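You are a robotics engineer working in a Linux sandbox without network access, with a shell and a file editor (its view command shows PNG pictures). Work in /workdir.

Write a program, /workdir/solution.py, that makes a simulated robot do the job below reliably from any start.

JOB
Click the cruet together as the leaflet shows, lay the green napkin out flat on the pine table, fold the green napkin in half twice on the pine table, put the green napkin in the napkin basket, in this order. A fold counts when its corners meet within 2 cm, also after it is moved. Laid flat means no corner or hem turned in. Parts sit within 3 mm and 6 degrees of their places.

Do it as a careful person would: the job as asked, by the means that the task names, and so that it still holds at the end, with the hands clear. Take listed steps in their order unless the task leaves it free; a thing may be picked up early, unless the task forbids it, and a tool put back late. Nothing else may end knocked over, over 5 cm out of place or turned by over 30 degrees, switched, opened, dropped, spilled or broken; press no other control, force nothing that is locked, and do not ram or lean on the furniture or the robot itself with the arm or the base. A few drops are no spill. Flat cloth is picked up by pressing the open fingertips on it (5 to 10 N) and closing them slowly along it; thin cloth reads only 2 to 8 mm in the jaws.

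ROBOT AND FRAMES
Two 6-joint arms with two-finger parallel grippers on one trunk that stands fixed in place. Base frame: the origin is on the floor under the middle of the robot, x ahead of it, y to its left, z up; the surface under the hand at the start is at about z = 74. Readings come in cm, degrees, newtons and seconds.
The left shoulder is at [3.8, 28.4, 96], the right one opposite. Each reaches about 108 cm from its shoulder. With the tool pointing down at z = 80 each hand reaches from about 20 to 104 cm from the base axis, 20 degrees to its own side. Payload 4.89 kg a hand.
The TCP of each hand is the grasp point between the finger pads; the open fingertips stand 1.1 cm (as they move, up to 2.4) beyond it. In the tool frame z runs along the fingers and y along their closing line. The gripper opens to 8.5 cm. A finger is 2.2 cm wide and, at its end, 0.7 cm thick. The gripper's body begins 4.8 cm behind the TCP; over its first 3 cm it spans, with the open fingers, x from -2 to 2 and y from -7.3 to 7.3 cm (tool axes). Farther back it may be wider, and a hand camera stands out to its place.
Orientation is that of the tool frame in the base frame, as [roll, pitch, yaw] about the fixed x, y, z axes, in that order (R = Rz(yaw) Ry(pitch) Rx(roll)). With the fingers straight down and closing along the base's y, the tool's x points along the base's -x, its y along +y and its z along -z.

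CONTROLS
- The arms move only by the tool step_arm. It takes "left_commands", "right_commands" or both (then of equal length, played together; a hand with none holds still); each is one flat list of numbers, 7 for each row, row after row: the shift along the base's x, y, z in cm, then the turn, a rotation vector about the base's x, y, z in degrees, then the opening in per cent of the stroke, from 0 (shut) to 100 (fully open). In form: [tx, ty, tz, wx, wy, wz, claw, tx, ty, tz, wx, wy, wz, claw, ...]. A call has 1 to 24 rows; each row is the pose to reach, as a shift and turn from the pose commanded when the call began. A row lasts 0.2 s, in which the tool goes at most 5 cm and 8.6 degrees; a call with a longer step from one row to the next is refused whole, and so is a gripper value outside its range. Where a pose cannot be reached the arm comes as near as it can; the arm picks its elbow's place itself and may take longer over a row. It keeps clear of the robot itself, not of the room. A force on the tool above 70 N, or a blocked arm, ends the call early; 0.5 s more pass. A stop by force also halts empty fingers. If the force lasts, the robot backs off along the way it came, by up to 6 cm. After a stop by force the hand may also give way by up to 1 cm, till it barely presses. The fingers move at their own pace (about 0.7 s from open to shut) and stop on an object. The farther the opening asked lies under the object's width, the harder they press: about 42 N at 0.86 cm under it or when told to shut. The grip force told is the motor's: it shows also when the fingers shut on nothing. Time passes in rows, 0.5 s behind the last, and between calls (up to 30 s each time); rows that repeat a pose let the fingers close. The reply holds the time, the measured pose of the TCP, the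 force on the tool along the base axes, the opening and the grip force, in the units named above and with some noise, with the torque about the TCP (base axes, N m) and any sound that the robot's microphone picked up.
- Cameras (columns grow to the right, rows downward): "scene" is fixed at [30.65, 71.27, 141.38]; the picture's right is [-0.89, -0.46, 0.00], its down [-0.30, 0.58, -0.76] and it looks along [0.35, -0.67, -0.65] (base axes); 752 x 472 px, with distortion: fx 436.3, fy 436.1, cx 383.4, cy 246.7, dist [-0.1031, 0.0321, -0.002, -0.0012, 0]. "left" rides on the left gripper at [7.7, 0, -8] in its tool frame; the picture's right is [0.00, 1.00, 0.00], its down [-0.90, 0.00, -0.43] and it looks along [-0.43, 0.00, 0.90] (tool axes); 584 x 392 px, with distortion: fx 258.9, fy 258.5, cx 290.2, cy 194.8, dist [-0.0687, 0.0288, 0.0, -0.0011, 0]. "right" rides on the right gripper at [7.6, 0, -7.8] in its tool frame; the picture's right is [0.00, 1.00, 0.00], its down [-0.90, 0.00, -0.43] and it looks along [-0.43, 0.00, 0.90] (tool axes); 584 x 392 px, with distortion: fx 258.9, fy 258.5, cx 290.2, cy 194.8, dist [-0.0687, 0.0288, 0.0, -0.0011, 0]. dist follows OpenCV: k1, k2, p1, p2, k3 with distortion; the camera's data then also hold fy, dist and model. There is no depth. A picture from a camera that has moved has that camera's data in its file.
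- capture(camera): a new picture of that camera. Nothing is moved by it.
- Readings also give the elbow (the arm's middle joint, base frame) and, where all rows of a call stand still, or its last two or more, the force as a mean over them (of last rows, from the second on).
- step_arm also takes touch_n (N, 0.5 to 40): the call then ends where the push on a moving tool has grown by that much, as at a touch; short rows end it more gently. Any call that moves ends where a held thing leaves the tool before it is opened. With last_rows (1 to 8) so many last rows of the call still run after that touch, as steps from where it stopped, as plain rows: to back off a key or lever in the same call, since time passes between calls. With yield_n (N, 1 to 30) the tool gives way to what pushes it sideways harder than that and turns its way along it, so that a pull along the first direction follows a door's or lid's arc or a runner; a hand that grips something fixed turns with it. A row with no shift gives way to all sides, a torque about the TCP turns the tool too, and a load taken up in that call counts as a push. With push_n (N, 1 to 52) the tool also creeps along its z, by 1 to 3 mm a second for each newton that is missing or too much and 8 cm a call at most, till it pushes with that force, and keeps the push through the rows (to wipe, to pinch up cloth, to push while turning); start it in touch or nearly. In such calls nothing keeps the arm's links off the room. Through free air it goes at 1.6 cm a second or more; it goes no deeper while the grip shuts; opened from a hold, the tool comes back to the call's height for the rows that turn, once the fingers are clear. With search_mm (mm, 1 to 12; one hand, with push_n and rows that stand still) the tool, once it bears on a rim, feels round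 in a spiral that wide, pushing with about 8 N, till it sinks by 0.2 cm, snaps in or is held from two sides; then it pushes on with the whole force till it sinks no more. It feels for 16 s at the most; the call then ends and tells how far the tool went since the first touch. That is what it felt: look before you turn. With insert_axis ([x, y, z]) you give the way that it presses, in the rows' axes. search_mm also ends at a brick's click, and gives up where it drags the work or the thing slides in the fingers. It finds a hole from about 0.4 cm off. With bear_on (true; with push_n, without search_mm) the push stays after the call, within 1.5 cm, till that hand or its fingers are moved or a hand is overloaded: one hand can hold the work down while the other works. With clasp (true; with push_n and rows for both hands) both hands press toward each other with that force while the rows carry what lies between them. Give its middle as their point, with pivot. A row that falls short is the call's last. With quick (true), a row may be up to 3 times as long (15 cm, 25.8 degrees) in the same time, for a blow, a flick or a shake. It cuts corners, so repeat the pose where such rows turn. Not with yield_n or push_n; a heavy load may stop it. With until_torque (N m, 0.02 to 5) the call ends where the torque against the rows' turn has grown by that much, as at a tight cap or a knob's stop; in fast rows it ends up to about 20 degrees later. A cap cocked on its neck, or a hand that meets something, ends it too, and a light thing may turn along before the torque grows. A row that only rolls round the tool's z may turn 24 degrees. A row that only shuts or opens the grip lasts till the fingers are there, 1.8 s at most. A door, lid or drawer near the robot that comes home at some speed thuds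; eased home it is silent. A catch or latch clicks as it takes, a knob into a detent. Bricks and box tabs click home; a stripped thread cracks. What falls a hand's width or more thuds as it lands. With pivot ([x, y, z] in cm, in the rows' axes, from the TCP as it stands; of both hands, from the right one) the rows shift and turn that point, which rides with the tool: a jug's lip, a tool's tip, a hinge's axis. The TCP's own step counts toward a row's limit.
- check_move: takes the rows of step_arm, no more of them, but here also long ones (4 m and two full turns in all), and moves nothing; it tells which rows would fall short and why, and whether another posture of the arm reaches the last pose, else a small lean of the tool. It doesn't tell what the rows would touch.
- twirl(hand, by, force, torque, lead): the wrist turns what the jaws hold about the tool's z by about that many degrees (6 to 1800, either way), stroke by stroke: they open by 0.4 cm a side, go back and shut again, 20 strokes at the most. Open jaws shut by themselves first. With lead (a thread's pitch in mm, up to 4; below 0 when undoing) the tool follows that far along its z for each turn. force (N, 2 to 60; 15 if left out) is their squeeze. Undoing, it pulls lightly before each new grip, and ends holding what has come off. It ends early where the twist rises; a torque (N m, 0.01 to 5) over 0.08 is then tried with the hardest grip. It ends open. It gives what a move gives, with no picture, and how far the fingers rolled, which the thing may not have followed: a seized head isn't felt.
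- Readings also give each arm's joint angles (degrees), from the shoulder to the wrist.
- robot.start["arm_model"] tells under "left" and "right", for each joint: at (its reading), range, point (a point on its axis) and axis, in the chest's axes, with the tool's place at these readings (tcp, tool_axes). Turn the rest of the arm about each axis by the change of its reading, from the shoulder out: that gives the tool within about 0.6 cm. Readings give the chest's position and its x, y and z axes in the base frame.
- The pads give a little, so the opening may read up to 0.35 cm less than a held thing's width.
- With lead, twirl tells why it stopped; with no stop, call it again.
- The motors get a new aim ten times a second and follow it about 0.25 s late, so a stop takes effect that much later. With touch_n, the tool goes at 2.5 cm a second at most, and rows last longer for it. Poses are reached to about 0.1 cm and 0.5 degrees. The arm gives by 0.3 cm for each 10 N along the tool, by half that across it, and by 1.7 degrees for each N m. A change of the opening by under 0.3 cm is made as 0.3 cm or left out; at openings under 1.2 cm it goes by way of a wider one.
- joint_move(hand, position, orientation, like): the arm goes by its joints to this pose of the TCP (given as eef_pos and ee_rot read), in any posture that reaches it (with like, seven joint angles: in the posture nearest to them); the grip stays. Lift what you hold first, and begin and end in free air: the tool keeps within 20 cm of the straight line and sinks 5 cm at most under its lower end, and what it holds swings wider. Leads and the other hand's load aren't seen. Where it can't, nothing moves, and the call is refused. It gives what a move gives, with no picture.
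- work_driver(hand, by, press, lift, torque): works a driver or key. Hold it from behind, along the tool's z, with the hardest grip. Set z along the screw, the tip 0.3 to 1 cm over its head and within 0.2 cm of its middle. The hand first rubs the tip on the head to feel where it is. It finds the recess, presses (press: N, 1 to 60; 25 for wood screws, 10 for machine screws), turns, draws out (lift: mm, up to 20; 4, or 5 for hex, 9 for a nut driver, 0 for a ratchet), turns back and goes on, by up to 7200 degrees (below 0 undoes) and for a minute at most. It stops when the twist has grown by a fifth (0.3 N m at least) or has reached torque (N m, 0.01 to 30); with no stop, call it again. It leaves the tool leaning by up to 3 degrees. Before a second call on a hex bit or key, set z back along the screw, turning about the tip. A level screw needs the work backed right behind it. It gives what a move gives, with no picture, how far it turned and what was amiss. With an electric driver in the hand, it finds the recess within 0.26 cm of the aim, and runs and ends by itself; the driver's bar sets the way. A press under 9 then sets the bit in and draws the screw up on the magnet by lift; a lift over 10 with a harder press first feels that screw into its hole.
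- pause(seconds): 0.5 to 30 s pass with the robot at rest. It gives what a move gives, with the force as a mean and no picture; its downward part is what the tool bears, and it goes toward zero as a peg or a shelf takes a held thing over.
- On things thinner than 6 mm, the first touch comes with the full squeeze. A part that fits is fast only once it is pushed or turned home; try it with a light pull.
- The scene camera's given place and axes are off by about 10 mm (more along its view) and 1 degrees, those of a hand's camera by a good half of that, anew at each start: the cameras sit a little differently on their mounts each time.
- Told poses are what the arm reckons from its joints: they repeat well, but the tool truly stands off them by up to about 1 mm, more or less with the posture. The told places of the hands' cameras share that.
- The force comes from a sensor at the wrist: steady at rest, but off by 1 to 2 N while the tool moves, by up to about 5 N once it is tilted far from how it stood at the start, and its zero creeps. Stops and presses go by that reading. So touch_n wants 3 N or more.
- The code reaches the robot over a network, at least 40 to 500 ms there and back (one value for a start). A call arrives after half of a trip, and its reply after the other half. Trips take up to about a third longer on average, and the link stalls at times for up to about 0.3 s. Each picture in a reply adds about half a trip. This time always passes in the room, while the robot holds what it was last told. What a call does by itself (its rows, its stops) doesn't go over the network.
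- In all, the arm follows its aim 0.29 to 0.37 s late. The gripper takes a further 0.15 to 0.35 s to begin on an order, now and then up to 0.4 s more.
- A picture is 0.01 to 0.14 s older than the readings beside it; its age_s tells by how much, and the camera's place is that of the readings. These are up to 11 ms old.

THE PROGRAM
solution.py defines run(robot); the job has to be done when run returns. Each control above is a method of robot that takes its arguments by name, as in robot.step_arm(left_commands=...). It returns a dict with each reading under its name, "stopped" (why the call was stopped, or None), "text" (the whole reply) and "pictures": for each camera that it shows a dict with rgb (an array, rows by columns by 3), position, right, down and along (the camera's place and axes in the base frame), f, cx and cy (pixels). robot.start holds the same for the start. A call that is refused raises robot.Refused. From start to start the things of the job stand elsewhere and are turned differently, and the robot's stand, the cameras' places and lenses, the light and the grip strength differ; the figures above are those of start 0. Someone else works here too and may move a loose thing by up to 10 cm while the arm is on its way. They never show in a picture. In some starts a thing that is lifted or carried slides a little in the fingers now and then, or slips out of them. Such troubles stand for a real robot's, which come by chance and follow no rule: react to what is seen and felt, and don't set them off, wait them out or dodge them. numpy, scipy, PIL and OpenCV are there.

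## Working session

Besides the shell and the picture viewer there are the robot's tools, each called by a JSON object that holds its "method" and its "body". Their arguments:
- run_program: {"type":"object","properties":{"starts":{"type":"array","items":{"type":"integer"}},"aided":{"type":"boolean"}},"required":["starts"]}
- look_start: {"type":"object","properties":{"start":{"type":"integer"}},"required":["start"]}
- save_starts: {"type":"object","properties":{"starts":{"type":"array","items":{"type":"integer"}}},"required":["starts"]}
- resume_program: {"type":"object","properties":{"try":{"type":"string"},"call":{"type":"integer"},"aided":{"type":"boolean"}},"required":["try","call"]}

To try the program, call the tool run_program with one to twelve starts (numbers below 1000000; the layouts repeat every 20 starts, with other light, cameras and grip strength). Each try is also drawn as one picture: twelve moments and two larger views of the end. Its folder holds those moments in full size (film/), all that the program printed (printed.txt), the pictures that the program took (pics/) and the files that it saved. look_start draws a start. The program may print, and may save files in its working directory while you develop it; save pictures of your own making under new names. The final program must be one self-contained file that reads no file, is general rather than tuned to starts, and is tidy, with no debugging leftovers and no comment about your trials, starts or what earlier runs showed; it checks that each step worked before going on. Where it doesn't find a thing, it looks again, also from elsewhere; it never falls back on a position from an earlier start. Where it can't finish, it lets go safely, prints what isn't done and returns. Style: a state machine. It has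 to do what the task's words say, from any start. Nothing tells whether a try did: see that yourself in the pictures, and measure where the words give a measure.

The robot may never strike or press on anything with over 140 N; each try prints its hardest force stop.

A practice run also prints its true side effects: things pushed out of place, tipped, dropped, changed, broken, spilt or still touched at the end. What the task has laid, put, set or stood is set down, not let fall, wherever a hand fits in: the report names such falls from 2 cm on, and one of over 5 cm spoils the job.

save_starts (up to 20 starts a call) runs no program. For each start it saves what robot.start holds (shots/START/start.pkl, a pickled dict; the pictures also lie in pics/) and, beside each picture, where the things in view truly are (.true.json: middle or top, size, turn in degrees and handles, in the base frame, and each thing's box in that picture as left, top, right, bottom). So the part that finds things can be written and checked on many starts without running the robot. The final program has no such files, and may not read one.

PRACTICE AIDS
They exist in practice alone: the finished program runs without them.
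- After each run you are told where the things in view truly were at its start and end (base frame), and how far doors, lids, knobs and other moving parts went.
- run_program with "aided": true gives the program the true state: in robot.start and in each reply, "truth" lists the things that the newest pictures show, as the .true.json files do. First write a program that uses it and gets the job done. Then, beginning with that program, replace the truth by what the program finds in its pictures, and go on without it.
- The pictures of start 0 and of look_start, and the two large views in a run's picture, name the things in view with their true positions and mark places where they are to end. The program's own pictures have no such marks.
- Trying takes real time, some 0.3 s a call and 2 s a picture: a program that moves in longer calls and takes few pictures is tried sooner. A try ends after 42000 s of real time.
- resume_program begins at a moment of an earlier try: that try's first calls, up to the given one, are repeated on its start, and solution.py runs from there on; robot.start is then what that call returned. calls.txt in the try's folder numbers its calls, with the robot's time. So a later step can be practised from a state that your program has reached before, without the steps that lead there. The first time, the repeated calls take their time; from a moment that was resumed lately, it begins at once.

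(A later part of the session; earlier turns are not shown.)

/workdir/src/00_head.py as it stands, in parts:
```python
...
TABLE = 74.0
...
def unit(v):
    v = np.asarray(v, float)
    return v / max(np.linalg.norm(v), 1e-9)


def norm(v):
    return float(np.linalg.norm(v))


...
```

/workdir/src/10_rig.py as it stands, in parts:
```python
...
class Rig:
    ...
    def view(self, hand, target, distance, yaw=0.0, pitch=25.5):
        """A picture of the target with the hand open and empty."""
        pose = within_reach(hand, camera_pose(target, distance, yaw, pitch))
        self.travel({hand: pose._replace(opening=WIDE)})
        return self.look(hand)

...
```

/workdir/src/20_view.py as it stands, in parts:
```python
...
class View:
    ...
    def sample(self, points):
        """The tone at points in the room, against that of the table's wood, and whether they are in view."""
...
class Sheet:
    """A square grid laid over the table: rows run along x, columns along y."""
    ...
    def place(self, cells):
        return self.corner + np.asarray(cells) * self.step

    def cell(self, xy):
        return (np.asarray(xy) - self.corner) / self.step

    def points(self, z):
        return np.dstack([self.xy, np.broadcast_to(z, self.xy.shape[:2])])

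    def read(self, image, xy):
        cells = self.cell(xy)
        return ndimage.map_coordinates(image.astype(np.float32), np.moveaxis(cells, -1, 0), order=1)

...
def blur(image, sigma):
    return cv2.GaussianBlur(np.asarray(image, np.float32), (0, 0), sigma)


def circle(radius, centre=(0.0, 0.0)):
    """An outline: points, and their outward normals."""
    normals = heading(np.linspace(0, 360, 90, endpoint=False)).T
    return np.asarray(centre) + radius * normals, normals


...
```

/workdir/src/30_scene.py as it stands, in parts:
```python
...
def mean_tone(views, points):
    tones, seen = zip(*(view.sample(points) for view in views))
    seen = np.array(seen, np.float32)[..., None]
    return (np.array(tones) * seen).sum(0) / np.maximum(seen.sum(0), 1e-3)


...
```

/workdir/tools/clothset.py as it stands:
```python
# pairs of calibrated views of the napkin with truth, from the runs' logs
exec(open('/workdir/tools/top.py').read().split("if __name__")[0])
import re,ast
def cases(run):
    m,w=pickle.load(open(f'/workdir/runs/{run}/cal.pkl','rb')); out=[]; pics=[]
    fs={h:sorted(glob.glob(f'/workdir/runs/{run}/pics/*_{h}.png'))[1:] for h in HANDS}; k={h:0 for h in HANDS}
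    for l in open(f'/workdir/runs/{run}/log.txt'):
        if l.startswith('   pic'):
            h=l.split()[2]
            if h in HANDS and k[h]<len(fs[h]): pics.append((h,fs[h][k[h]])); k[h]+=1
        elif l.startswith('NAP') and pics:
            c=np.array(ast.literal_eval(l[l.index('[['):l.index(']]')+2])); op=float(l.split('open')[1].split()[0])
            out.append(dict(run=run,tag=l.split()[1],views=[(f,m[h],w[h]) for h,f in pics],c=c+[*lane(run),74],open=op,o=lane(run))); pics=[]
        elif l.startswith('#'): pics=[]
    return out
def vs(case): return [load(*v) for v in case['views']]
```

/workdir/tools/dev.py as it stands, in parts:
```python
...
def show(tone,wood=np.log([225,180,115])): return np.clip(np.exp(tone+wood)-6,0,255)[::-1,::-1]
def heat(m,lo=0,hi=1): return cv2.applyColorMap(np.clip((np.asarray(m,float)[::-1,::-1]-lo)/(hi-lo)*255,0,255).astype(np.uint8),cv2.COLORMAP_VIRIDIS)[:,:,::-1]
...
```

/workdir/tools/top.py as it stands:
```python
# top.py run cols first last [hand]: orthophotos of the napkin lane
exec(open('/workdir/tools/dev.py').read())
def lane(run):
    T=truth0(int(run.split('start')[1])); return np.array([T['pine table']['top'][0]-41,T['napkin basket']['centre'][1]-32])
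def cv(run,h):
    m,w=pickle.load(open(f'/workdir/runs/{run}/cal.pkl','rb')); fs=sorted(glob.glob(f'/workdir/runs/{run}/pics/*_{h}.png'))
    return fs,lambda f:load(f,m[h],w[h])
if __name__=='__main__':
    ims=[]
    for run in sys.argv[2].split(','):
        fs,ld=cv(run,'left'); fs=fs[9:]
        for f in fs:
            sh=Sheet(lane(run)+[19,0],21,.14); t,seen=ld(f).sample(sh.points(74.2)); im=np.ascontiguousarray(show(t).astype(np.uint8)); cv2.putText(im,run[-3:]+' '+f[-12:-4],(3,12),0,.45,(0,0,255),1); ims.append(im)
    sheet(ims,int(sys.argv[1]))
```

```bash
cd /workdir
cat src/30_scene.py | sed -n 1,202p
```

```text
# ---------------------------------------------------------------- the table and what stands on it

BRIGHT = (1 / 3, 1 / 3, 1 / 3)
BLUE = (-1.0, 0.0, 1.0)


def wood_tone(view):
    """The colour that the table's wood has in this camera."""
    red, green, blue = view.tone[view.clear > 0].T
    warm = (red > green) & (green > blue + 0.1) & (green > np.median(green))
    if warm.sum() < 2000:
        raise Trouble('the table is not in view')
    return np.array([np.median(channel[warm]) for channel in (red, green, blue)])


def find_mount(views):
    """The error of a camera's mount, from points that its pictures have in common."""
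    sift = cv2.SIFT_create(nfeatures=1500, contrastThreshold=0.015)
    found = []
    for view in views:
        view.remount(np.zeros(6))
        grey = cv2.cvtColor(view.rgb, cv2.COLOR_RGB2GRAY)
        grey = np.clip(grey * (230 / np.percentile(grey, 95)), 0, 255).astype(np.uint8)
        keys, looks = sift.detectAndCompute(grey, view.clear)
        if len(keys) > 10:
            found.append((view, view.local_rays([key.pt for key in keys]), looks))

    def miss(a, rays_a, b, rays_b):
        """By how many pixels two rays miss each other, and the height at which they pass."""
        rays_a, rays_b = rays_a @ a.axes.T, rays_b @ b.axes.T
        normal = np.cross(rays_a, rays_b)
        sine = np.linalg.norm(normal, axis=1)
        depth = (np.cross(b.origin - a.origin, rays_b) * normal).sum(1) / sine ** 2
        gap = normal @ (b.origin - a.origin) / sine
        return gap * a.matrix[0, 0] / np.maximum(depth, 10), a.origin[2] + depth * rays_a[:, 2]

    ties = []
    for (a, rays_a, looks_a), (b, rays_b, looks_b) in combinations(found, 2):
        pairs = [(m.queryIdx, m.trainIdx) for m, rival in cv2.BFMatcher().knnMatch(looks_a, looks_b, k=2)
                 if m.distance < 0.8 * rival.distance]
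        i, j = np.array(pairs, int).reshape(-1, 2).T
        gap, height = miss(a, rays_a[i], b, rays_b[j])
        sound = (np.abs(gap) < 25) & (height > TABLE - 6) & (height < TABLE + 16)
        ties.append((a, rays_a[i[sound]], b, rays_b[j[sound]]))

    def misses(mount):
        for view in views:
            view.remount(mount)
        return np.concatenate([miss(*tie)[0] for tie in ties] + [mount / 2])

    mount = np.zeros(6)
    for scale in (4.0, 1.5, 0.5):
        mount = least_squares(misses, mount, loss='cauchy', f_scale=scale).x
    agreeing = (np.abs(misses(mount)) < 1).sum()
    log('mount', mount, agreeing)  # DEV
    return mount if agreeing > 150 else None


def find_table_edge(views):
    """The x of the table's front edge."""
    sheet = Sheet((45.0, -10.0), 35.0, 0.25)
    edges = Edges(views, sheet, TABLE, BRIGHT, faint=1.0)
    strength = -edges.field[..., 0].sum(1) / (edges.weight.sum(1) + 40)
    row = int(np.argmax(strength))
    return float(sheet.place([row, 0])[0]) if strength[row] > 0.4 else None


class Box(namedtuple('Box', 'length width top hue centre yaw', defaults=(None, None))):
    """A rectangular rim; hue tells whether its floor is bluer (1) or redder (-1) than the table."""

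    def gap(self, xy):
        """How far points lie outside the rim; inside it, below 0."""
        axis = heading(self.yaw)
        out = np.abs((np.asarray(xy) - self.centre) @ np.array([axis, across(axis)]).T) - [self.length / 2, self.width / 2]
        return np.linalg.norm(np.maximum(out, 0), axis=-1) + np.minimum(out.max(-1), 0)

    def posts(self):
        return [(self.centre + point, 0.3, self.top) for point in rectangle(self.length, self.width, self.yaw)[0][::4]]


BASKET = Box(21.6, 21.6, TABLE + 4.0, -1)
TRAY = Box(24.0, 14.0, TABLE + 1.2, 1)


def in_reach(xy, edge):
    """Whether places lie on the part of the table where the work is done."""
    return (xy[..., 0] > edge + 0.5) & (xy[..., 0] < edge + 42)


def find_box(views, box, edge, near, within):
    """Where the box stands on the table, or None."""
    def best(centre, half, step, yaws):
        sheet = Sheet(centre, half + norm([box.length, box.width]) / 2, step)
        rim = Edges(views, sheet, box.top, BLUE if box.hue > 0 else None, faint=0.12)
        tone, size = mean_tone(views, sheet.points(box.top)), int(0.8 * box.width / step)
        blueness = colour(tone)[..., 1]
        floor = np.minimum(cv2.blur(box.hue * np.minimum(blueness, 2 - 3 * blueness), (size, size)), 0.15)
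        floor -= cv2.blur(np.float32(greenness(tone) > 0.08), (size, size))
        allowed = (np.abs(sheet.xy - centre).max(-1) <= half) & in_reach(sheet.xy, edge)
        floor = np.where(allowed, 1.5 * floor, -9)
        return max((sheet.peak(floor + rim.match(rectangle(box.length, box.width, yaw))) + (yaw,) for yaw in yaws),
                   key=lambda found: found[1])

    turn = 45 if box.length == box.width else 90
    centre, _, yaw = best(np.asarray(near), within, 0.5, np.arange(-turn, turn, 4))
    centre, score, yaw = best(centre, 1.0, 0.15, yaw + np.arange(-3, 3.1, 1))
    log('box', box.width, centre, yaw, score)  # DEV
    return box._replace(centre=centre, yaw=float(yaw)) if score > 0.6 else None


def mean_tone(views, points):
    tones, seen = zip(*(view.sample(points) for view in views))
    seen = np.array(seen, np.float32)[..., None]
    return (np.array(tones) * seen).sum(0) / np.maximum(seen.sum(0), 1e-3)


def colour(tone):
    """Lightness, blueness and redness."""
    return np.stack([tone.mean(-1), tone[..., 2] - tone[..., 0], tone[..., 0] - tone[..., 1]], -1)


# ---------------------------------------------------------------- seeing the cruet

# face: radius and height of the circle that a part shows from above; hues: the range of its colour;
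# hold: how high over its foot the fingertips take it; rest and rim: the heights of its seat.
Part = namedtuple('Part', 'name width height face hues hold socket rest rim snaps')
WHITE = ((-0.25, 0.2, -0.4), (1.2, 0.8, 0.03))
BLACK = ((-3.0, -0.05, -0.4), (-0.4, 0.9, 0.12))
PICKS = ((-2.0, -1.0, 0.05), (-0.35, -0.05, 0.8))
BROWN = ((-1.0, -0.6, 0.08), (-0.1, 0.0, 0.45))
PLATE, RING, TUBE = TABLE + 1.2, TABLE + 2.3, TABLE + 3.0
SALT = Part('salt pot', 3.0, 5.0, (1.32, 4.35), WHITE, 2.6, 'white', PLATE, RING, False)
PEPPER = Part('pepper pot', 3.0, 5.0, (1.32, 4.35), BLACK, 2.6, 'black', PLATE, RING, False)
WHITE_TOP = Part('white top', 3.5, 1.4, (1.73, 1.25), WHITE, 0.3, 'white', PLATE + 4.1, PLATE + 5, True)
BLACK_TOP = Part('black top', 3.5, 1.4, (1.73, 1.25), BLACK, 0.3, 'black', PLATE + 4.1, PLATE + 5, True)
HOLDER = Part('pick holder', 3.0, 5.5, (1.37, 4.35), PICKS, 2.4, 'red', PLATE, RING, False)
HANDLE = Part('handle', 2.2, 12.0, (1.08, 11.5), BROWN, 9.6, 'centre', PLATE, TUBE, True)
PARTS = (SALT, PEPPER, WHITE_TOP, BLACK_TOP, HOLDER, HANDLE)
STAND_RADIUS, SOCKET_CIRCLE = 5.8, 3.6


def find_part(views, part, foot, near, within, allowed=None):
    """Where an upright part stands with its foot at that height, and how well it matches there."""
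    radius, height = part.face
    step = 0.04 if within < 2 else 0.12
    sheet = Sheet(near, within + radius + 0.5, step)
    score = Edges(views, sheet, foot + height, faint=0.7 if within < 2 else 0.25).match(circle(radius))
    low, high = np.array(part.hues)
    misfits = []
    for view in views:
        tone, seen = view.sample(sheet.points(foot + height))
        hues = blur(colour(tone), 0.4 * radius / step)
        misfits.append(np.where(seen, (np.maximum(low - hues, 0) + np.maximum(hues - high, 0)).sum(-1), np.nan))
    misfits = np.sort(np.array(misfits), axis=0)
    counted = np.isfinite(misfits).sum(0)
    misfit = np.take_along_axis(misfits, (np.maximum(counted, 1)[None] - 1) // 2, 0)[0]
    score = score - 2 * np.nan_to_num(misfit, nan=1.0)
    inside = np.linalg.norm(sheet.xy - near, axis=-1) <= within
    return sheet.peak(np.where(inside & (allowed(sheet.xy) if allowed else True), score, -9))


def find_disc(views, edge, near, within):
    """The stand's blue disc, or None."""
    sheet = Sheet(near, within + STAND_RADIUS + 1, 0.2)
    score = Edges(views, sheet, PLATE - 0.2, BLUE, faint=0.4).match(circle(STAND_RADIUS))
    centre, score = sheet.peak(score * in_reach(sheet.xy, edge))
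    log('disc', centre, score)  # DEV
    return centre if score > 0.4 else None


def find_sockets(views, centre, filled):
    """The middle of the stand and its sockets by colour. filled: the part that each one shows on top."""
    sheet = Sheet(centre, STAND_RADIUS + 1.5, 0.04)
    disc = Edges(views, sheet, PLATE - 0.2, BLUE, faint=1.5).match(circle(STAND_RADIUS))
    tube = -Edges(views, sheet, TUBE - 0.1, BRIGHT, faint=1.5).match(circle(0.48))
    walls = Edges(views, sheet, RING - 0.1, BRIGHT, faint=1.5)
    ring = walls.match(circle(1.9)) - walls.match(circle(1.57))
    centres = Sheet(centre, 0.5, 0.04).xy.reshape(-1, 1, 2)
    angles = np.arange(0, 120, 0.5)
    score = sheet.read(2 * disc + tube, centres) + sum(
        sheet.read(ring, centres + SOCKET_CIRCLE * heading(angles + turn).T) for turn in (0, 120, 240))
    i, j = np.unravel_index(np.argmax(score), score.shape)
    centre = centres[i, 0]
    places = [centre + SOCKET_CIRCLE * heading(angles[j] + turn) for turn in (0, 120, 240)]

    def likeness(name, place):
        part = filled.get(name)
        radius, z = (0.8 * part.face[0], part.rest + part.face[1]) if part else (0.7, PLATE)
        samples = [view.sample(np.column_stack([circle(radius, place)[0], np.full(90, z)])) for view in views]
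        hues = [colour(tone[seen]) for tone, seen in samples if seen.any()]
        if not hues:
            return 0.0
        light, _, red = np.percentile(np.vstack(hues), [[25], [50], [75]], axis=0)[:, 0].diagonal()
        return {'red': 3 * red, 'white': light - red, 'black': -light - red}[name]

    names = ('red', 'white', 'black')
    table = [[likeness(name, place) for place in places] for name in names]
    order = max(permutations(range(3)), key=lambda order: sum(row[k] for row, k in zip(table, order)))
    log('sockets', centre, angles[j], score[i, j], order, np.array(table))  # DEV
    return {'centre': centre, **{name: places[k] for name, k in zip(names, order)}}
```

```bash
cd /workdir && cat src/90_main.py
```

```text
# ---------------------------------------------------------------- the job

class Job:
    """The state machine: each state does one step, checks it and returns the next state."""

    def __init__(self, robot):
        self.rig = Rig(robot)
        self.done = []
        self.tries = Counter()

    def attempt(self, what, limit):
        self.tries[what] += 1
        if self.tries[what] > limit:
            raise Trouble(f'{what} failed {limit} times')

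    def survey(self):
        self.attempt('finding the things', 4)
        rig, turn = self.rig, self.tries['finding the things'] - 1
        ahead, spread = ((60, 26), (68, 20), (54, 36), (72, 34))[turn]
        rig.travel({h: within_reach(h, camera_pose([ahead, spread * SIDE[h] - 12, TABLE], 46, 0, 25.5 - 5 * turn))
                    ._replace(opening=WIDE) for h in HANDS})
        self.views = {}
        for hand in HANDS:
            rig.wood[hand] = np.zeros(3)
            view = rig.look(hand)
            rig.wood[hand] = wood_tone(view)
            view.tone -= np.float32(rig.wood[hand])
            self.views[hand] = [view]
        sheet = Sheet((65, -10), 60, 0.4)
        patch = sheet.xy[green_patch([views[0] for views in self.views.values()], sheet)]
        if len(patch) * sheet.step ** 2 < 40:
            return self.survey
        self.patch = patch
        return self.calibrate

    def calibrate(self):
        rig, target = self.rig, at(self.patch.mean(0), TABLE + 1)
        for hand, other in (HANDS, HANDS[::-1]):
            if rig.mount[hand].any():
                self.views[hand][0].remount(rig.mount[hand])
                continue
            rig.park(other)
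            for yaw, pitch, distance, aside in ((0, 25, 30, 16), (60, 25, 28, -10), (60, -5, 28, 0),
                                                (0, 25, 28, -16), (-60, 25, 28, 10), (-60, -5, 28, 0)):
                self.views[hand].append(rig.view(hand, target + aside * down(yaw)[:, 1], distance, yaw, pitch))
            mount = find_mount(self.views[hand])
            if mount is None:
                return self.survey
            rig.mount[hand] = mount
        return self.find_things

    def find_things(self):
        views = [views[0] for views in self.views.values()]
        self.edge = find_table_edge(views)
        if self.edge is None:
            return self.survey
        middle = (self.edge + 25, -10)
        self.basket, tray = (find_box(views, box, self.edge, middle, 55) for box in (BASKET, TRAY))
        stand = find_disc(views, self.edge, middle, 55)
        if self.basket is None or tray is None or stand is None:
            return self.survey
        self.rig.park('left')
        self.cruet = Cruet(self.rig, self.edge, tray, stand)
        self.cruet.see_parts()
        return self.make_room

    def make_room(self):
        """The stand is set up beside the tray, so that the napkin can be spread without touching it."""
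        if self.cruet.stand_is_aside():
            return self.fetch_part
        self.attempt('moving the stand', 6)
        self.cruet.carry_stand(self.patch)
        return self.make_room

    def fetch_part(self):
        cruet = self.cruet
        self.part = part = PARTS[len(cruet.seated)]
        self.attempt(f'seating the {part.name}', 6)
        if part not in cruet.places:
            cruet.see_parts(wide=self.tries[f'seating the {part.name}'] > 2)
        if part in cruet.places and cruet.pick(part):
            return self.seat_part
        cruet.places.pop(part, None)
        return self.fetch_part

    def seat_part(self):
        cruet, part = self.cruet, self.part
        if not cruet.bring(part):
            cruet.let_go(part)
            return self.fetch_part
        self.snapped, place = cruet.seat(part)
        if part.snaps and not self.snapped:
            self.snapped = cruet.press(part, place)
        return self.check_part

    def check_part(self):
        cruet, part = self.cruet, self.part
        if not cruet.sits(part):
            return self.fetch_part
        if part.snaps and not self.snapped:
            self.attempt(f'pressing the {part.name} home', 2)
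            self.snapped = cruet.press(part, cruet.sockets[part.socket])
            return self.check_part
        cruet.seated.append(part)
        if len(cruet.seated) < len(PARTS):
            return self.fetch_part
        self.done.append(STEPS[0])
        return None


STEPS = ('click the cruet together', 'lay the napkin flat', 'fold it once', 'fold it again', 'put it in the basket')


def run(robot):
    job = Job(robot)
    state = job.survey
    try:
        while state:
            log('STATE', state.__name__)  # DEV
            state = state()
    except (Trouble, robot.Refused) as trouble:
        print('Stopped:', trouble)
    job.rig.park(*HANDS)
    left = [step for step in STEPS if step not in job.done]
    print('Not done: ' + '; '.join(left) if left else 'All done.')
```

```bash
cd /workdir && cat > src/50_cloth_vision.py <<'E'


# ---------------------------------------------------------------- seeing the napkin

SIZE = 30.0


def greenness(tone):
    return tone[..., 1] - 0.15 - np.maximum(tone[..., 0], tone[..., 2] - 0.48)


def disc(radius):
    return cv2.getStructuringElement(cv2.MORPH_ELLIPSE, (2 * int(round(radius)) + 1,) * 2)


def morph(mask, operation, radius):
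    return cv2.morphologyEx(mask.astype(np.uint8), operation, disc(radius)) > 0


def largest(mask):
    labels, count = ndimage.label(mask)
    return labels == 1 + np.argmax(np.bincount(labels.ravel())[1:]) if count else mask > 0


def green_patch(views, sheet):
    """The cells that the napkin roughly covers."""
    green = blur(greenness(mean_tone(views, sheet.points(TABLE + 0.5))), 0.8) > 0.08
    return largest(morph(green, cv2.MORPH_CLOSE, 1.5 / sheet.step))


def local_mean(image, weights, sigma):
    small = lambda layer: cv2.resize(np.float32(layer), None, fx=0.25, fy=0.25, interpolation=cv2.INTER_AREA)
    mean = blur(small(image * weights), sigma / 4) / (blur(small(weights), sigma / 4) + 1e-4)
    return cv2.resize(mean, image.shape[::-1])


class Outline:
    """The napkin's outline on a level, as points at even steps, anticlockwise."""

    STEP = 0.25

    def __init__(self, views, centre, z=TABLE + 0.2):
        self.sheet = sheet = Sheet(centre, 30, 0.125)
        cells = 1 / sheet.step
        samples = [view.sample(sheet.points(z)) for view in views]
        green = sum(seen & (blur(greenness(tone), 1.2) > 0.08) for tone, seen in samples)
        near = morph(largest(morph(green > 0, cv2.MORPH_CLOSE, 1.5 * cells)), cv2.MORPH_DILATE, 1.3 * cells)
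        near = ndimage.binary_fill_holes(near)
        cloth, known, weave = near.copy(), ~near, 0
        for tone, seen in samples:
            hue = blur(tone[..., 1] - tone[..., 0], 1.0)
            ground = local_mean(hue, seen & ~near & (np.abs(hue) < 0.2) & (tone[..., 1] > -1.2), 4 * cells)
            cloth &= ~seen | (hue - np.maximum(ground, -0.05) > 0.1)
            known |= seen
            slope = np.gradient(hue, axis=0) + 1j * np.gradient(hue, axis=1)
            weave = weave + morph(seen, cv2.MORPH_ERODE, 3) * slope ** 4 / (np.abs(slope) ** 3 + 1e-6)
        cloth = morph(morph(cloth & known, cv2.MORPH_OPEN, 0.15 * cells), cv2.MORPH_CLOSE, 0.9 * cells)
        self.mask = ndimage.binary_fill_holes(largest(cloth))
        self.area = self.mask.sum() * sheet.step ** 2
        self.whole = self.area > 40 and not (morph(self.mask, cv2.MORPH_DILATE, 2) & ~known).any()
        if self.area > 40:
            self._trace(weave * morph(self.mask, cv2.MORPH_ERODE, 0.35 * cells))

    def _trace(self, weave):
        sheet = self.sheet
        self.centre = sheet.xy[self.mask].mean(0)
        rim = cv2.findContours(self.mask.astype(np.uint8), cv2.RETR_EXTERNAL, cv2.CHAIN_APPROX_NONE)[0][0]
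        rim = ndimage.gaussian_filter1d(sheet.place(rim[:, 0, ::-1]) @ [1, 1j], 1.5, mode='wrap')
        way = np.r_[0, np.cumsum(np.abs(np.roll(rim, -1) - rim))]
        rim = np.interp(np.arange(0, way[-1], self.STEP), way, np.r_[rim, rim[0]])
        self.points = np.column_stack([rim.real, rim.imag])

        def ahead(length):
            return np.roll(rim, -int(length / self.STEP))

        self.turn = np.angle((ahead(2.5) - ahead(0.5)) / (ahead(-0.5) - ahead(-2.5)), deg=True)
        tangent = np.exp(1j * np.angle(ahead(1.25) - ahead(-1.25)))
        inside = rim + 1.2j * tangent
        parts = [sheet.read(blur(part, 1.1 / sheet.step), np.column_stack([inside.real, inside.imag]))
                 for part in (weave.real, weave.imag, np.abs(weave))]
        self.hemlike = np.clip(((parts[0] + 1j * parts[1]) / tangent ** 4).real / (0.5 * parts[2] + 1e-6), -1, 1)
E
sed -i '/^SIZE = 30.0$/d' src/60_cloth.py
cat > tools/tv.py <<'E'
exec(open('/workdir/tools/clothset.py').read())
def draw(c,O,V,half=21):
    sh=Sheet(c.get('at',c['o']+[19,0]),half,half/150); t,seen=V[0].sample(sh.points(74.2))
    if len(V)>1: t2,s2=V[1].sample(sh.points(74.2)); t=np.where((seen&((sh.xy[...,1]>c['o'][1]-5)|~s2))[...,None],t,t2)
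    im=np.ascontiguousarray(show(t).astype(np.uint8)); cv2.putText(im,f"{c['run'][1:3]}.{c['run'].split('t')[-1]} {c['tag']} {c['open']} a{O.area/900:.2f} {'' if O.whole else 'CUT'}",(3,12),0,.45,(0,0,255),1)
    px=lambda p:tuple(int(x) for x in (im.shape[0]-1-sh.cell(p[:2]))[::-1].round())
    for i,p in enumerate(c['c']): cv2.circle(im,px(p),2,(0,0,255),-1)
    if O.area>40:
        for p,h in zip(O.points,O.hemlike): cv2.circle(im,px(p),0,(0,0,0) if h>.3 else (255,0,0),-1)
    return im,px
def allcases(): return [c for s in (0,3,4,5,8,9,14,15) for c in cases(f'016_start{s}')]+[c for s in (3,4,9) for c in cases(f'015_start{s}')]
E
python3 - <<'E'
exec(open('/workdir/tools/tv.py').read())
import time
C=allcases(); print(len(C)); ims=[]; t=time.time()
for c in C[0:30:2]:
    V=vs(c); O=Outline(V,c['o']+[19,0]); ims.append(draw(c,O,V)[0])
print(time.time()-t); sheet(ims,5)
E
```

```text
36
2.3994100093841553
```

View /workdir/v/a.png

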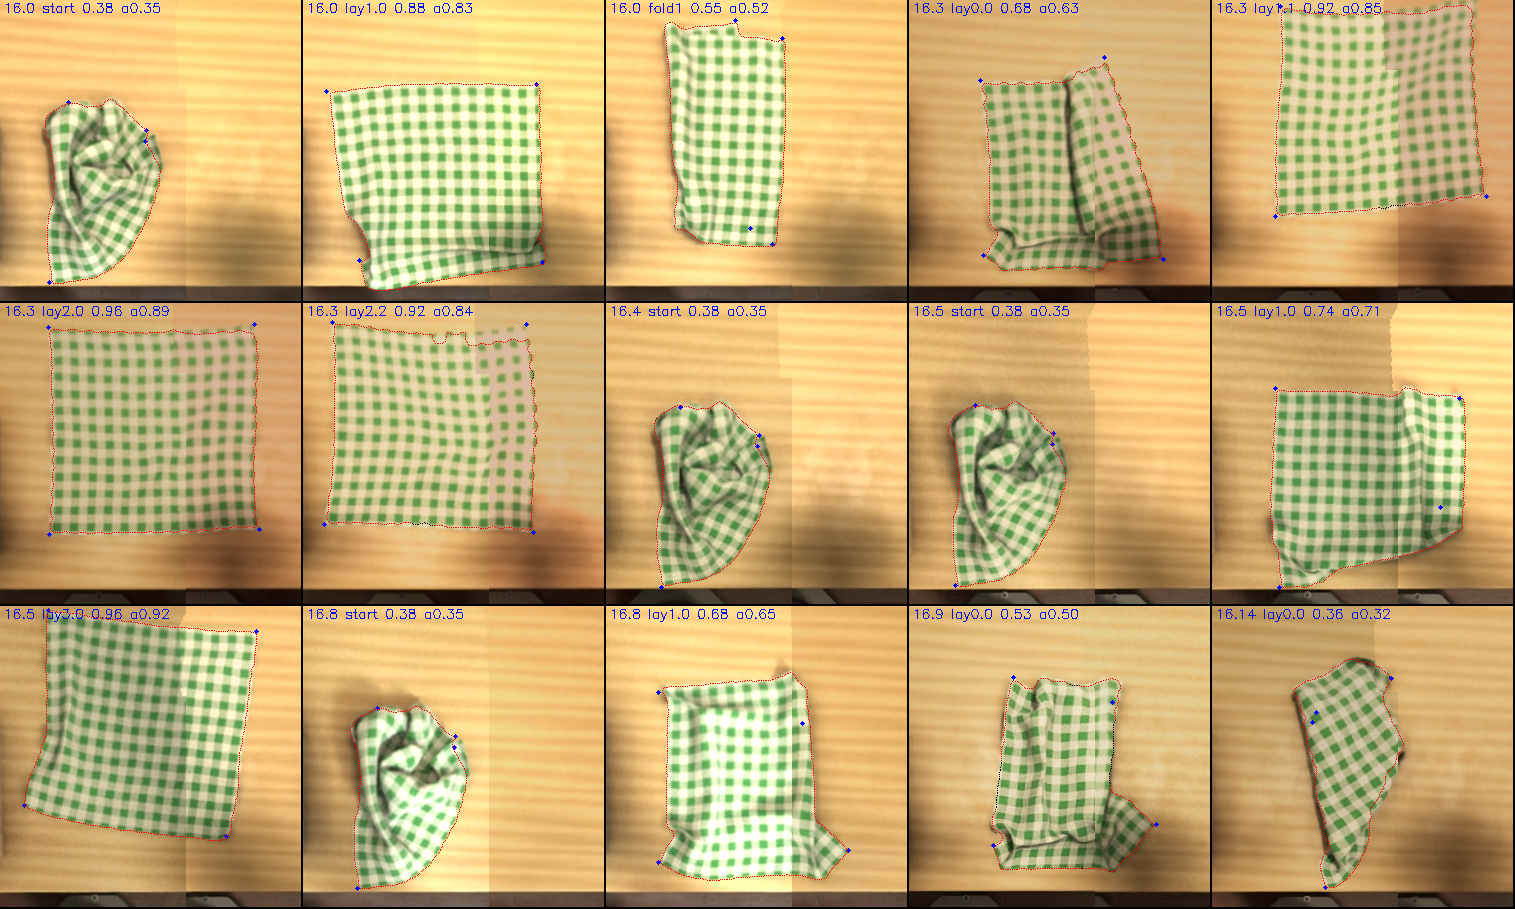

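```bash
cd /workdir && python3 - <<'E'
s=open('src/50_cloth_vision.py').read()
a=s.index("        cloth, known, weave = near.copy()"); b=s.index("        cloth = morph(morph(cloth")
s=s[:a]+'''        core = morph(near, cv2.MORPH_ERODE, 2.3 * cells)
        cloth, known, weave = near.copy(), ~near, 0j * near
        for tone, seen in samples:
            if not (seen & core).any():
                continue
            cool = blur(tone[..., 1:].mean(-1) - tone[..., 0], 1.0)
            cool -= local_mean(cool, seen & ~near & (cool < 0.2) & (tone[..., 1] > -1.2), 4 * cells)
            cloth &= ~seen | (cool > 0.55 * np.percentile(cool[seen & core], 25))
            known |= seen
            bend = blur(tone[..., 0], 0.5 * cells)
            for _ in range(2):
                bend = np.gradient(bend, axis=0) + 1j * np.gradient(bend, axis=1)
            weave += morph(seen, cv2.MORPH_ERODE, cells) * bend ** 2 / (np.abs(bend) + 1e-6)
'''+s[b:]
s=s.replace("cv2.MORPH_ERODE, 0.35 * cells))","cv2.MORPH_ERODE, 0.8 * cells))").replace("inside = rim + 1.2j * tangent","inside = rim + 1.5j * tangent").replace("(0.5 * parts[2] + 1e-6)","(0.7 * parts[2] + 1e-6)")
open('src/50_cloth_vision.py','w').write(s)
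E
python3 - <<'E'
exec(open('/workdir/tools/tv.py').read())
C=allcases(); ims=[]
for c in C[1:31:2]:
    V=vs(c); O=Outline(V,c['o']+[19,0]); ims.append(draw(c,O,V)[0])
    p=O.points; print(round((p[:,0]*np.roll(p[:,1],-1)-p[:,1]*np.roll(p[:,0],-1)).sum()/2),end=' ')
sheet(ims,5)
E
```

```text
483 809 306 748 771 765 697 386 566 769 409 544 310 312 555 
```

View /workdir/v/a.png

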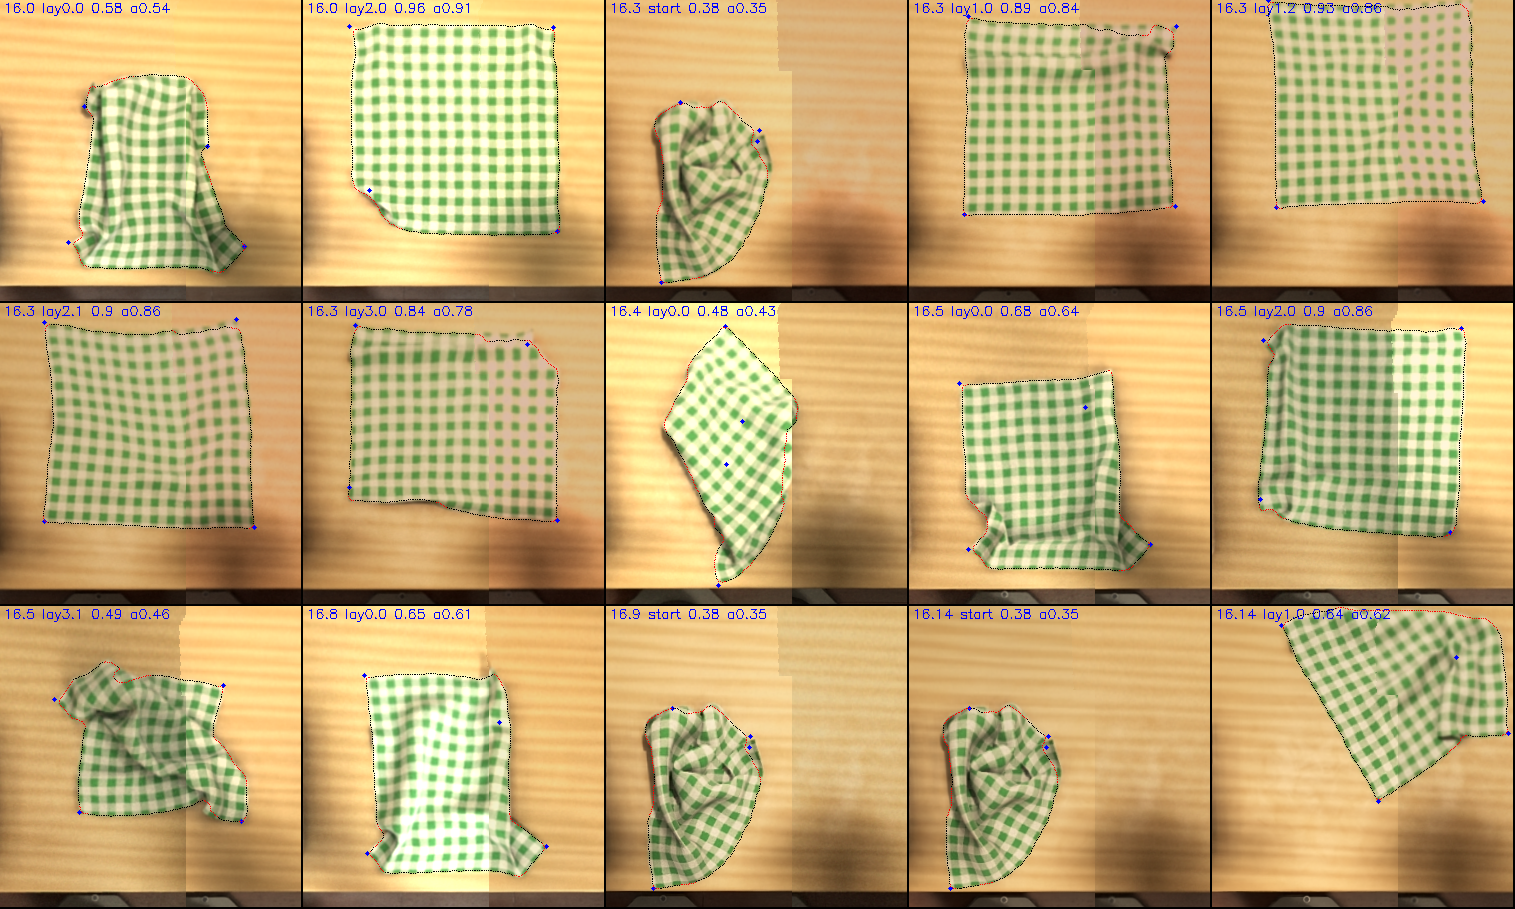

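```bash
cd /workdir && python3 - <<'E'
exec(open('/workdir/tools/tv.py').read())
C=allcases(); c=[c for c in C if c['run']=='016_start3' and c['tag']=='lay2.1'][0]; V=vs(c)
ims=[v.rgb for v in V]
for v in V:
    cool=blur(v.tone[...,1:].mean(-1)-v.tone[...,0],1); ims.append(heat(cool,-.2,.5)[::-1,::-1])
sheet(ims,2)
print(V[1].rgb[200:260:6,250:330:8].reshape(-1,3)[::7]); print(c['views'][1][2], np.exp(c['views'][1][2]))
for s in (0,3,4,5,8,9,14,15):
    c=[c for c in C if c['run']==f'016_start{s}'][0]; print(s,[np.exp(v[2]).round()-6 for v in c['views']],[(v.rgb[...,0]>250).mean().round(2) for v in vs(c)])
E
```

```text
[[255 225 173]
 [237 244 217]
 [201 225 180]
 [255 239 196]
 [189 223 171]
 [177 215 158]
 [252 236 187]
 [238 243 213]
 [219 235 198]
 [254 240 194]
 [255 230 178]
 [238 247 221]
 [254 255 245]
 [255 236 185]
 [239 245 219]]
[5.56 5.49 5.17] [260. 243. 176.]
0 [array([184., 139.,  85.], dtype=float32), array([184., 144.,  92.], dtype=float32)] [np.float64(0.0), np.float64(0.0)]
3 [array([235., 203., 147.], dtype=float32), array([254., 237., 170.], dtype=float32)] [np.float64(0.24), np.float64(0.33)]
4 [array([196., 158., 112.], dtype=float32), array([182., 158., 119.], dtype=float32)] [np.float64(0.0), np.float64(0.0)]
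5 [array([209., 175., 125.], dtype=float32), array([211., 179., 127.], dtype=float32)] [np.float64(0.0), np.float64(0.07)]
8 [array([188., 144.,  99.], dtype=float32), array([229., 184., 131.], dtype=float32)] [np.float64(0.0), np.float64(0.21)]
9 [array([197., 162., 110.], dtype=float32), array([242., 198., 136.], dtype=float32)] [np.float64(0.0), np.float64(0.06)]
14 [array([221., 190., 131.], dtype=float32), array([241., 201., 132.], dtype=float32)] [np.float64(0.0), np.float64(0.04)]
15 [array([227., 190., 131.], dtype=float32), array([210., 175., 122.], dtype=float32)] [np.float64(0.0), np.float64(0.0)]
```

View /workdir/v/a.png

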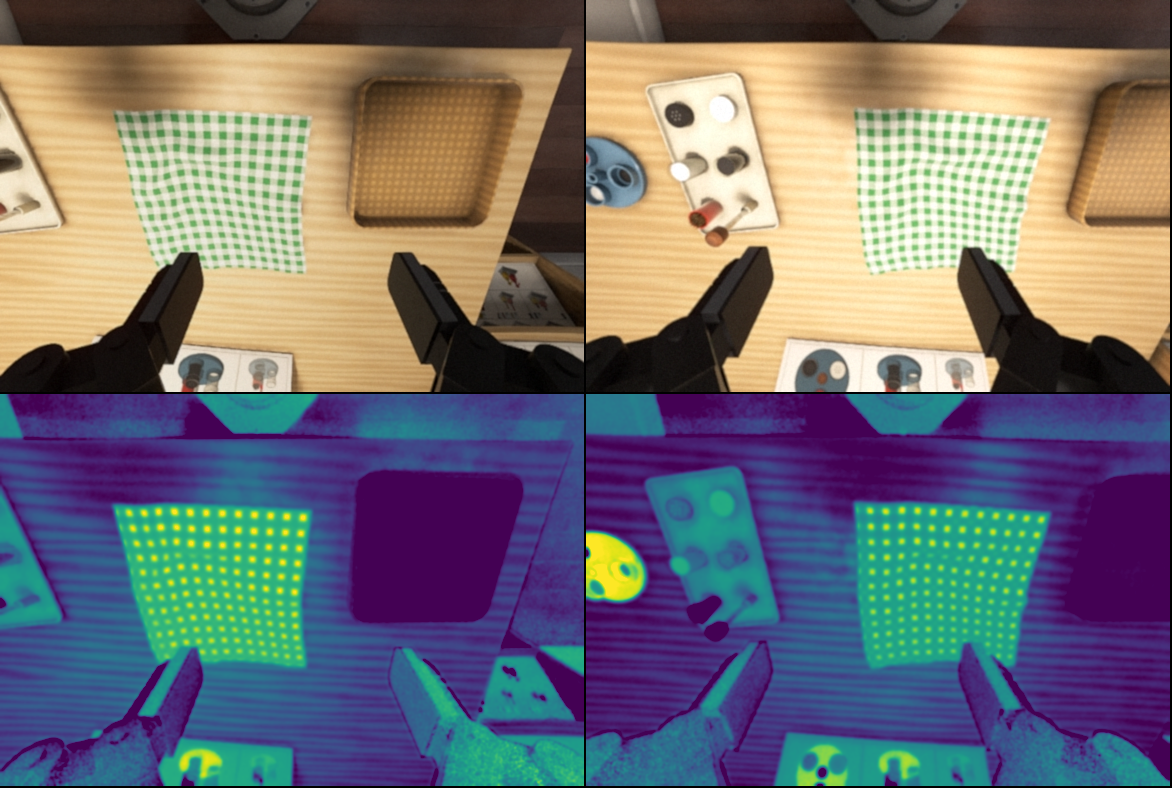

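```bash
cd /workdir && python3 - <<'E'
s=open('src/50_cloth_vision.py').read()
s=s.replace("cloth &= ~seen | (cool > 0.55 * np.percentile(cool[seen & core], 25))","cloth &= ~seen | (cool > 0.38 * local_mean(cool, seen & core, 2 * cells))")
s=s.replace("(blur(small(weights), sigma / 4) + 1e-4)","(blur(small(weights), sigma / 4) + 1e-9)")
s+='''
    def fit(self, length, width):
        """The corners of a rectangle of that size laid on the outline, anticlockwise from a long side."""
        rim = self.points @ [1, 1j]
        chords = np.roll(rim, -16) - rim
        axis = np.exp(0.25j * np.angle((chords ** 4).sum()))
        if np.ptp((rim / axis).real) < np.ptp((rim / axis).imag):
            axis *= 1j
        local, along = rim / axis, chords / axis
        sides = [np.median((local / out).real[(along / out).imag > 0.7 * np.abs(along)]) for out in (1, 1j, -1, -1j)]
        middle = (sides[0] - sides[2] + 1j * (sides[1] - sides[3])) / 2
        self.extent = np.array([sides[0] + sides[2], sides[1] + sides[3]])
        corners = axis * (middle + np.array([-1 - 1j, 1 - 1j, 1 + 1j, -1 + 1j]).view(float).reshape(4, 2) @ [length / 2, 0.5j * width])
        return np.column_stack([corners.real, corners.imag])

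    def corner(self, outward):
        """The point that stands out farthest in a direction, and the outline's angle there."""
        point = self.points[np.argmax(self.points @ outward)]
        around = np.linalg.norm(self.sheet.xy - point, axis=-1) < 2.2
        return point, 360 * self.mask[around].mean()
'''
open('src/50_cloth_vision.py','w').write(s)
E
python3 - <<'E'
exec(open('/workdir/tools/tv.py').read())
C=allcases(); ims=[]
for c in C:
    if c['open']<.8: continue
    V=vs(c); O=Outline(V,c['o']+[19,0]); f=O.fit(30,30); m=f.mean(0); k=[O.corner(unit(p-m)) for p in f]
    tr=[c['c'][np.argmin(np.linalg.norm(c['c'][:,:2]-p,axis=1))] for p in f]
    print(c['run'],c['tag'],c['open'],round(O.area/900,3),O.extent,'off',np.array([norm(q[0]-p) for q,p in zip(k,f)]),'ang',np.array([q[1] for q in k]).round(),'vs truth',np.array([norm(q[0]-t[:2]) for q,t in zip(k,tr)]),'z',np.array([t[2]-74 for t in tr]))
    ims.append(draw(c,O,V)[0])
sheet(ims[:15],5)
E
```

```text
016_start0 lay1.0 0.88 0.828 [27.75 27.05] off [2.96 1.59 3.71 2.86] ang [111. 111. 134. 129.] vs truth [0.3  0.71 3.93 0.14] z [0.5 0.1 0.1 0.1]
016_start0 lay2.0 0.96 0.917 [29.37 28.87] off [1.   1.6  1.31 5.77] ang [126. 115. 115. 168.] vs truth [0.24 0.45 0.73 4.73] z [0.2 0.1 0.1 0.1]
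016_start3 lay1.0 0.89 0.846 [28.6  26.73] off [2.44 1.46 1.78 2.92] ang [145. 119. 108. 113.] vs truth [0.98 0.34 0.11 0.48] z [0.1 0.3 0.1 0.1]
016_start3 lay1.1 0.92 0.87 [27.8  27.84] off [1.72 2.28 1.05 2.65] ang [130. 111. 114. 114.] vs truth [1.87 0.4  0.22 0.4 ] z [0.1 0.2 0.1 0.1]
016_start3 lay1.2 0.93 0.871 [27.91 27.6 ] off [2.55 0.92 1.33 1.22] ang [140. 117. 110. 111.] vs truth [1.94 0.37 0.09 0.47] z [0.1 0.2 0.1 0.1]
016_start3 lay2.0 0.96 0.912 [28.78 28.3 ] off [1.31 0.86 1.17 1.67] ang [118. 111. 114. 107.] vs truth [1.1  0.56 0.16 0.43] z [0.1 0.1 0.1 0.1]
016_start3 lay2.1 0.9 0.864 [28.18 27.23] off [2.63 0.77 2.06 1.44] ang [123. 119. 115. 107.] vs truth [1.44 0.45 0.09 0.35] z [0.1 0.1 0.1 0.1]
016_start3 lay2.2 0.92 0.874 [28.35 27.42] off [2.57 0.98 1.45 1.46] ang [128. 113. 115. 106.] vs truth [1.34 0.49 0.18 0.39] z [0.1 0.1 0.1 0.1]
016_start3 lay3.0 0.84 0.786 [29.07 24.15] off [7.01 2.88 3.33 1.87] ang [143. 125. 112. 114.] vs truth [5.26 0.43 1.54 0.5 ] z [0.1 1.1 0.1 0.1]
016_start5 lay2.0 0.9 0.87 [28.34 27.54] off [2.19 1.95 2.9  3.2 ] ang [146. 122. 153. 117.] vs truth [0.12 0.36 3.22 1.39] z [1.5 0.1 0.1 0.1]
016_start5 lay3.0 0.96 0.923 [28.9  28.42] off [1.89 0.9  0.53 1.84] ang [142. 112. 111. 126.] vs truth [0.23 0.32 0.3  0.25] z [1.4 0.1 0.6 0.3]
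016_start15 lay1.0 0.88 0.849 [27.72 27.99] off [3.08 1.19 1.74 5.7 ] ang [111. 114. 109. 141.] vs truth [0.35 0.48 0.28 5.06] z [0.6 0.1 0.3 0.1]
```

```bash
cd /workdir && sed -n 1,75p src/40_cruet.py; cat tools/build.py; cat tools/mock.py
```

```text
# ---------------------------------------------------------------- putting the cruet together

class Cruet:
    """Finds the stand and the parts and seats them with the right hand."""

    HAND = 'right'

    def __init__(self, rig, edge, tray, stand):
        self.rig, self.edge, self.tray = rig, edge, tray
        self.sockets = {'centre': stand}
        self.seated = []
        self.places = {}
        self.held = None

    def filled(self):
        return {part.socket: part for part in self.seated}

    def foot(self, place):
        return TABLE + 0.4 * bool(self.tray.gap(place) < 0)

    def posts(self, but=None):
        """All that stands in the hand's way."""
        loose = [(place, part.width / 2, self.foot(place) + part.height)
                 for part, place in self.places.items() if part is not but]
        seated = [(self.sockets[part.socket], part.width / 2, part.rest + part.height)
                  for part in self.seated if but is None or part.socket != but.socket or self.held is None]
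        return loose + seated + self.tray.posts()

    def roomy_yaw(self, pos, opening, posts):
        return max(range(-90, 91, 10), key=lambda yaw: min(clearance(pos, yaw, opening, posts), 1.5) - abs(yaw) / 250)

    def see_stand(self):
        """Measure the stand from two sides; returns the pictures."""
        for distance in (24, 24, 40, 46):
            near = self.sockets['centre']
            views = [self.rig.view(self.HAND, at(near, RING), distance + 4 * (HANDLE in self.seated), yaw, pitch)
                     for yaw, pitch in ((0, 22), (-30, -8))]
            centre = find_disc(views, self.edge, near, distance - 8)
            if centre is not None:
                self.sockets = find_sockets(views, centre, self.filled())
                if norm(centre - near) < 4 and distance < 30:
                    return views
                return self.see_stand() if distance > 30 else views
        raise Trouble('the cruet stand is not to be found')

    def see_parts(self, wide=False):
        """Find the loose parts that stand upright on or around the tray."""
        near = self.tray.centre
        views = [self.rig.view(self.HAND, at(near, TABLE + 2), 42 if wide else 32, yaw, pitch)
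                 for yaw, pitch in (((30, 25), (-30, 10), (0, -5)) if wide else ((0, 20), (45, -5), (-45, -5)))]
        self.tray = find_box(views, TRAY, self.edge, near, 14) or self.tray
        stand = find_disc(views, self.edge, self.sockets['centre'], 12)
        stand = self.sockets['centre'] if stand is None else stand

        def allowed(xy):
            return (np.linalg.norm(xy - stand, axis=-1) > STAND_RADIUS + 0.8) & in_reach(xy, self.edge)

        self.places = {}
        for part in PARTS:
            if part not in self.seated:
                place, score = find_part(views, part, TABLE + 0.3, near, 32 if wide else 22, allowed)
                log('part', part.name, place, score)  # DEV
                if score > 0.5:
                    self.places[part] = place

    def stand_route(self, obstacles):
        """A way for the stand over bare table to the tray's right, where it leaves room for the napkin."""
        start, tray = self.sockets['centre'], self.tray
        right = tray.centre[1] - np.abs(rectangle(tray.length, tray.width, tray.yaw)[0][:, 1]).max()
        routes = []
        for depth, sway, spare in product(np.arange(18, 30, 2), (0, 3, 6, -3), (10.5, 13, 16)):
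            goal = np.array([max(tray.centre[0] + 2, self.edge + 14), right - spare])
            back = tray.centre[0] + depth
import sys,glob,re
# build.py [final | experiment files...]
mods=sorted(glob.glob('/workdir/src/[0-9][0-9]_*.py'))
s=''.join(open(m).read() for m in mods)
if sys.argv[1:]==['final']:
    s=''.join(l for l in s.splitlines(True) if not l.rstrip().endswith('# DEV'))
    s=re.sub(r'\n{4,}','\n\n\n',s); s=re.sub(r'\n\n\n(    def |TABLE)',r'\n\n\1',s).rstrip()+'\n'
else:
    for x in sys.argv[1:]: s+='\n'+open('/workdir/src/'+x+'.py').read()
open('/workdir/solution.py','w').write(s)
compile(s,'solution.py','exec'); print(len(s.splitlines()),'lines')
import sys,os,pickle,numpy as np
os.makedirs('/tmp/m',exist_ok=True); os.chdir('/tmp/m')
G={}; exec(compile(open('/workdir/solution.py').read(),'sol','exec'),G); globals().update({k:v for k,v in G.items() if k[0]!='_'})
class Mock:
    Refused=ValueError
    def __init__(s):
        s.start=pickle.load(open('/workdir/shots/0/start.pkl','rb')); s.o={k:v for k,v in s.start.items()}; s._n=0; s.o['stopped']=None; s.o['text']=''; s.worst={}
    def step_arm(s,**k):
        s._n+=1; s.o=dict(s.o); T=0; P={}
        for h in HANDS:
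            if h+'_commands' in k:
                R=np.array(k[h+'_commands']).reshape(-1,7); assert len(R)<=24; T=len(R)*.2+.7
                assert np.linalg.norm(np.diff(np.vstack([np.zeros(3),R[:,:3]]),axis=0),axis=1).max()<=5
                p0=np.array(s.o[h+'_eef_pos']); r0=Rotation.from_euler('xyz',s.o[h+'_ee_rot'],degrees=True)
                for row in R:
                    p=p0+row[:3]; r=Rotation.from_rotvec(row[3:6],degrees=True)*r0; m=reach_margin(h,p,r.as_matrix())
                    if m<.5: s.worst[s._n,h]=(round(m,1),p.round(0).tolist())
                s.o[h+'_eef_pos']=p.round(2).tolist(); s.o[h+'_ee_rot']=r.as_euler('xyz',degrees=True).tolist()
                s.o[h+'_gripper_width']=max(round(row[6]*.085,2),.15); s.o[h+'_grasp_force']=30 if row[6]<1 else 0
        s.o['time']=round(s.o['time']+T,1); return s.o
    def capture(s,camera): s._n+=1; return s.start
    def pause(s,seconds): return s.o

os.system('rm -f log.txt'); 
for edge,by,L in ((51.5,17.5,8),(31.5,22.5,4),(46.5,32,0),(36.5,32.5,3),(36.5,16.3,9),(36.5,30.5,14)):
    m=Mock(); G['LOG']=open('log.txt','w')
    def setup(robot):
        job=G['Job'](robot); n=Hands(job.rig); n.edge=edge; n.basket=BASKET._replace(centre=np.array([edge+14,by]),yaw=0); n.middle=by-32; n.o=np.array([edge,n.middle]); return job,job.rig,n,L
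    def see(n,tag,c=None,real=globals()['see']):
        q={'start':[[25.7,11],[21.8,0],[20.3,0],[.5,13.5]],'fold1':[[5,-5],[5,-5],[35,-5],[35,-5]],'fold2':[[10,-5]]*4,'lay0.0':[[30,3],[20,-10],[8,-9],[3,10]],'lay1.0':[[35,13],[35,-12],[6,-13],[5,15]],'lay1.1':[[35,15],[35,-15],[6,-13],[7,13]]}.get(tag,[[35,15],[35,-15],[5,-15],[5,15]])
        TRUTH['green napkin']={'own_corners':[[*(n.o+p),74] for p in q],'lies_open':.6 if tag=='lay0.0' else 1}; return real(n,tag,c)
    G.update(setup=setup,see=see); G['run'](m); print(edge,by,m._n,m.o['time'],m.worst); os.system("grep -E -B1 'CLOSE|Error|fell' log.txt | cut -c1-170; tail -1 log.txt | cut -c1-20")
```

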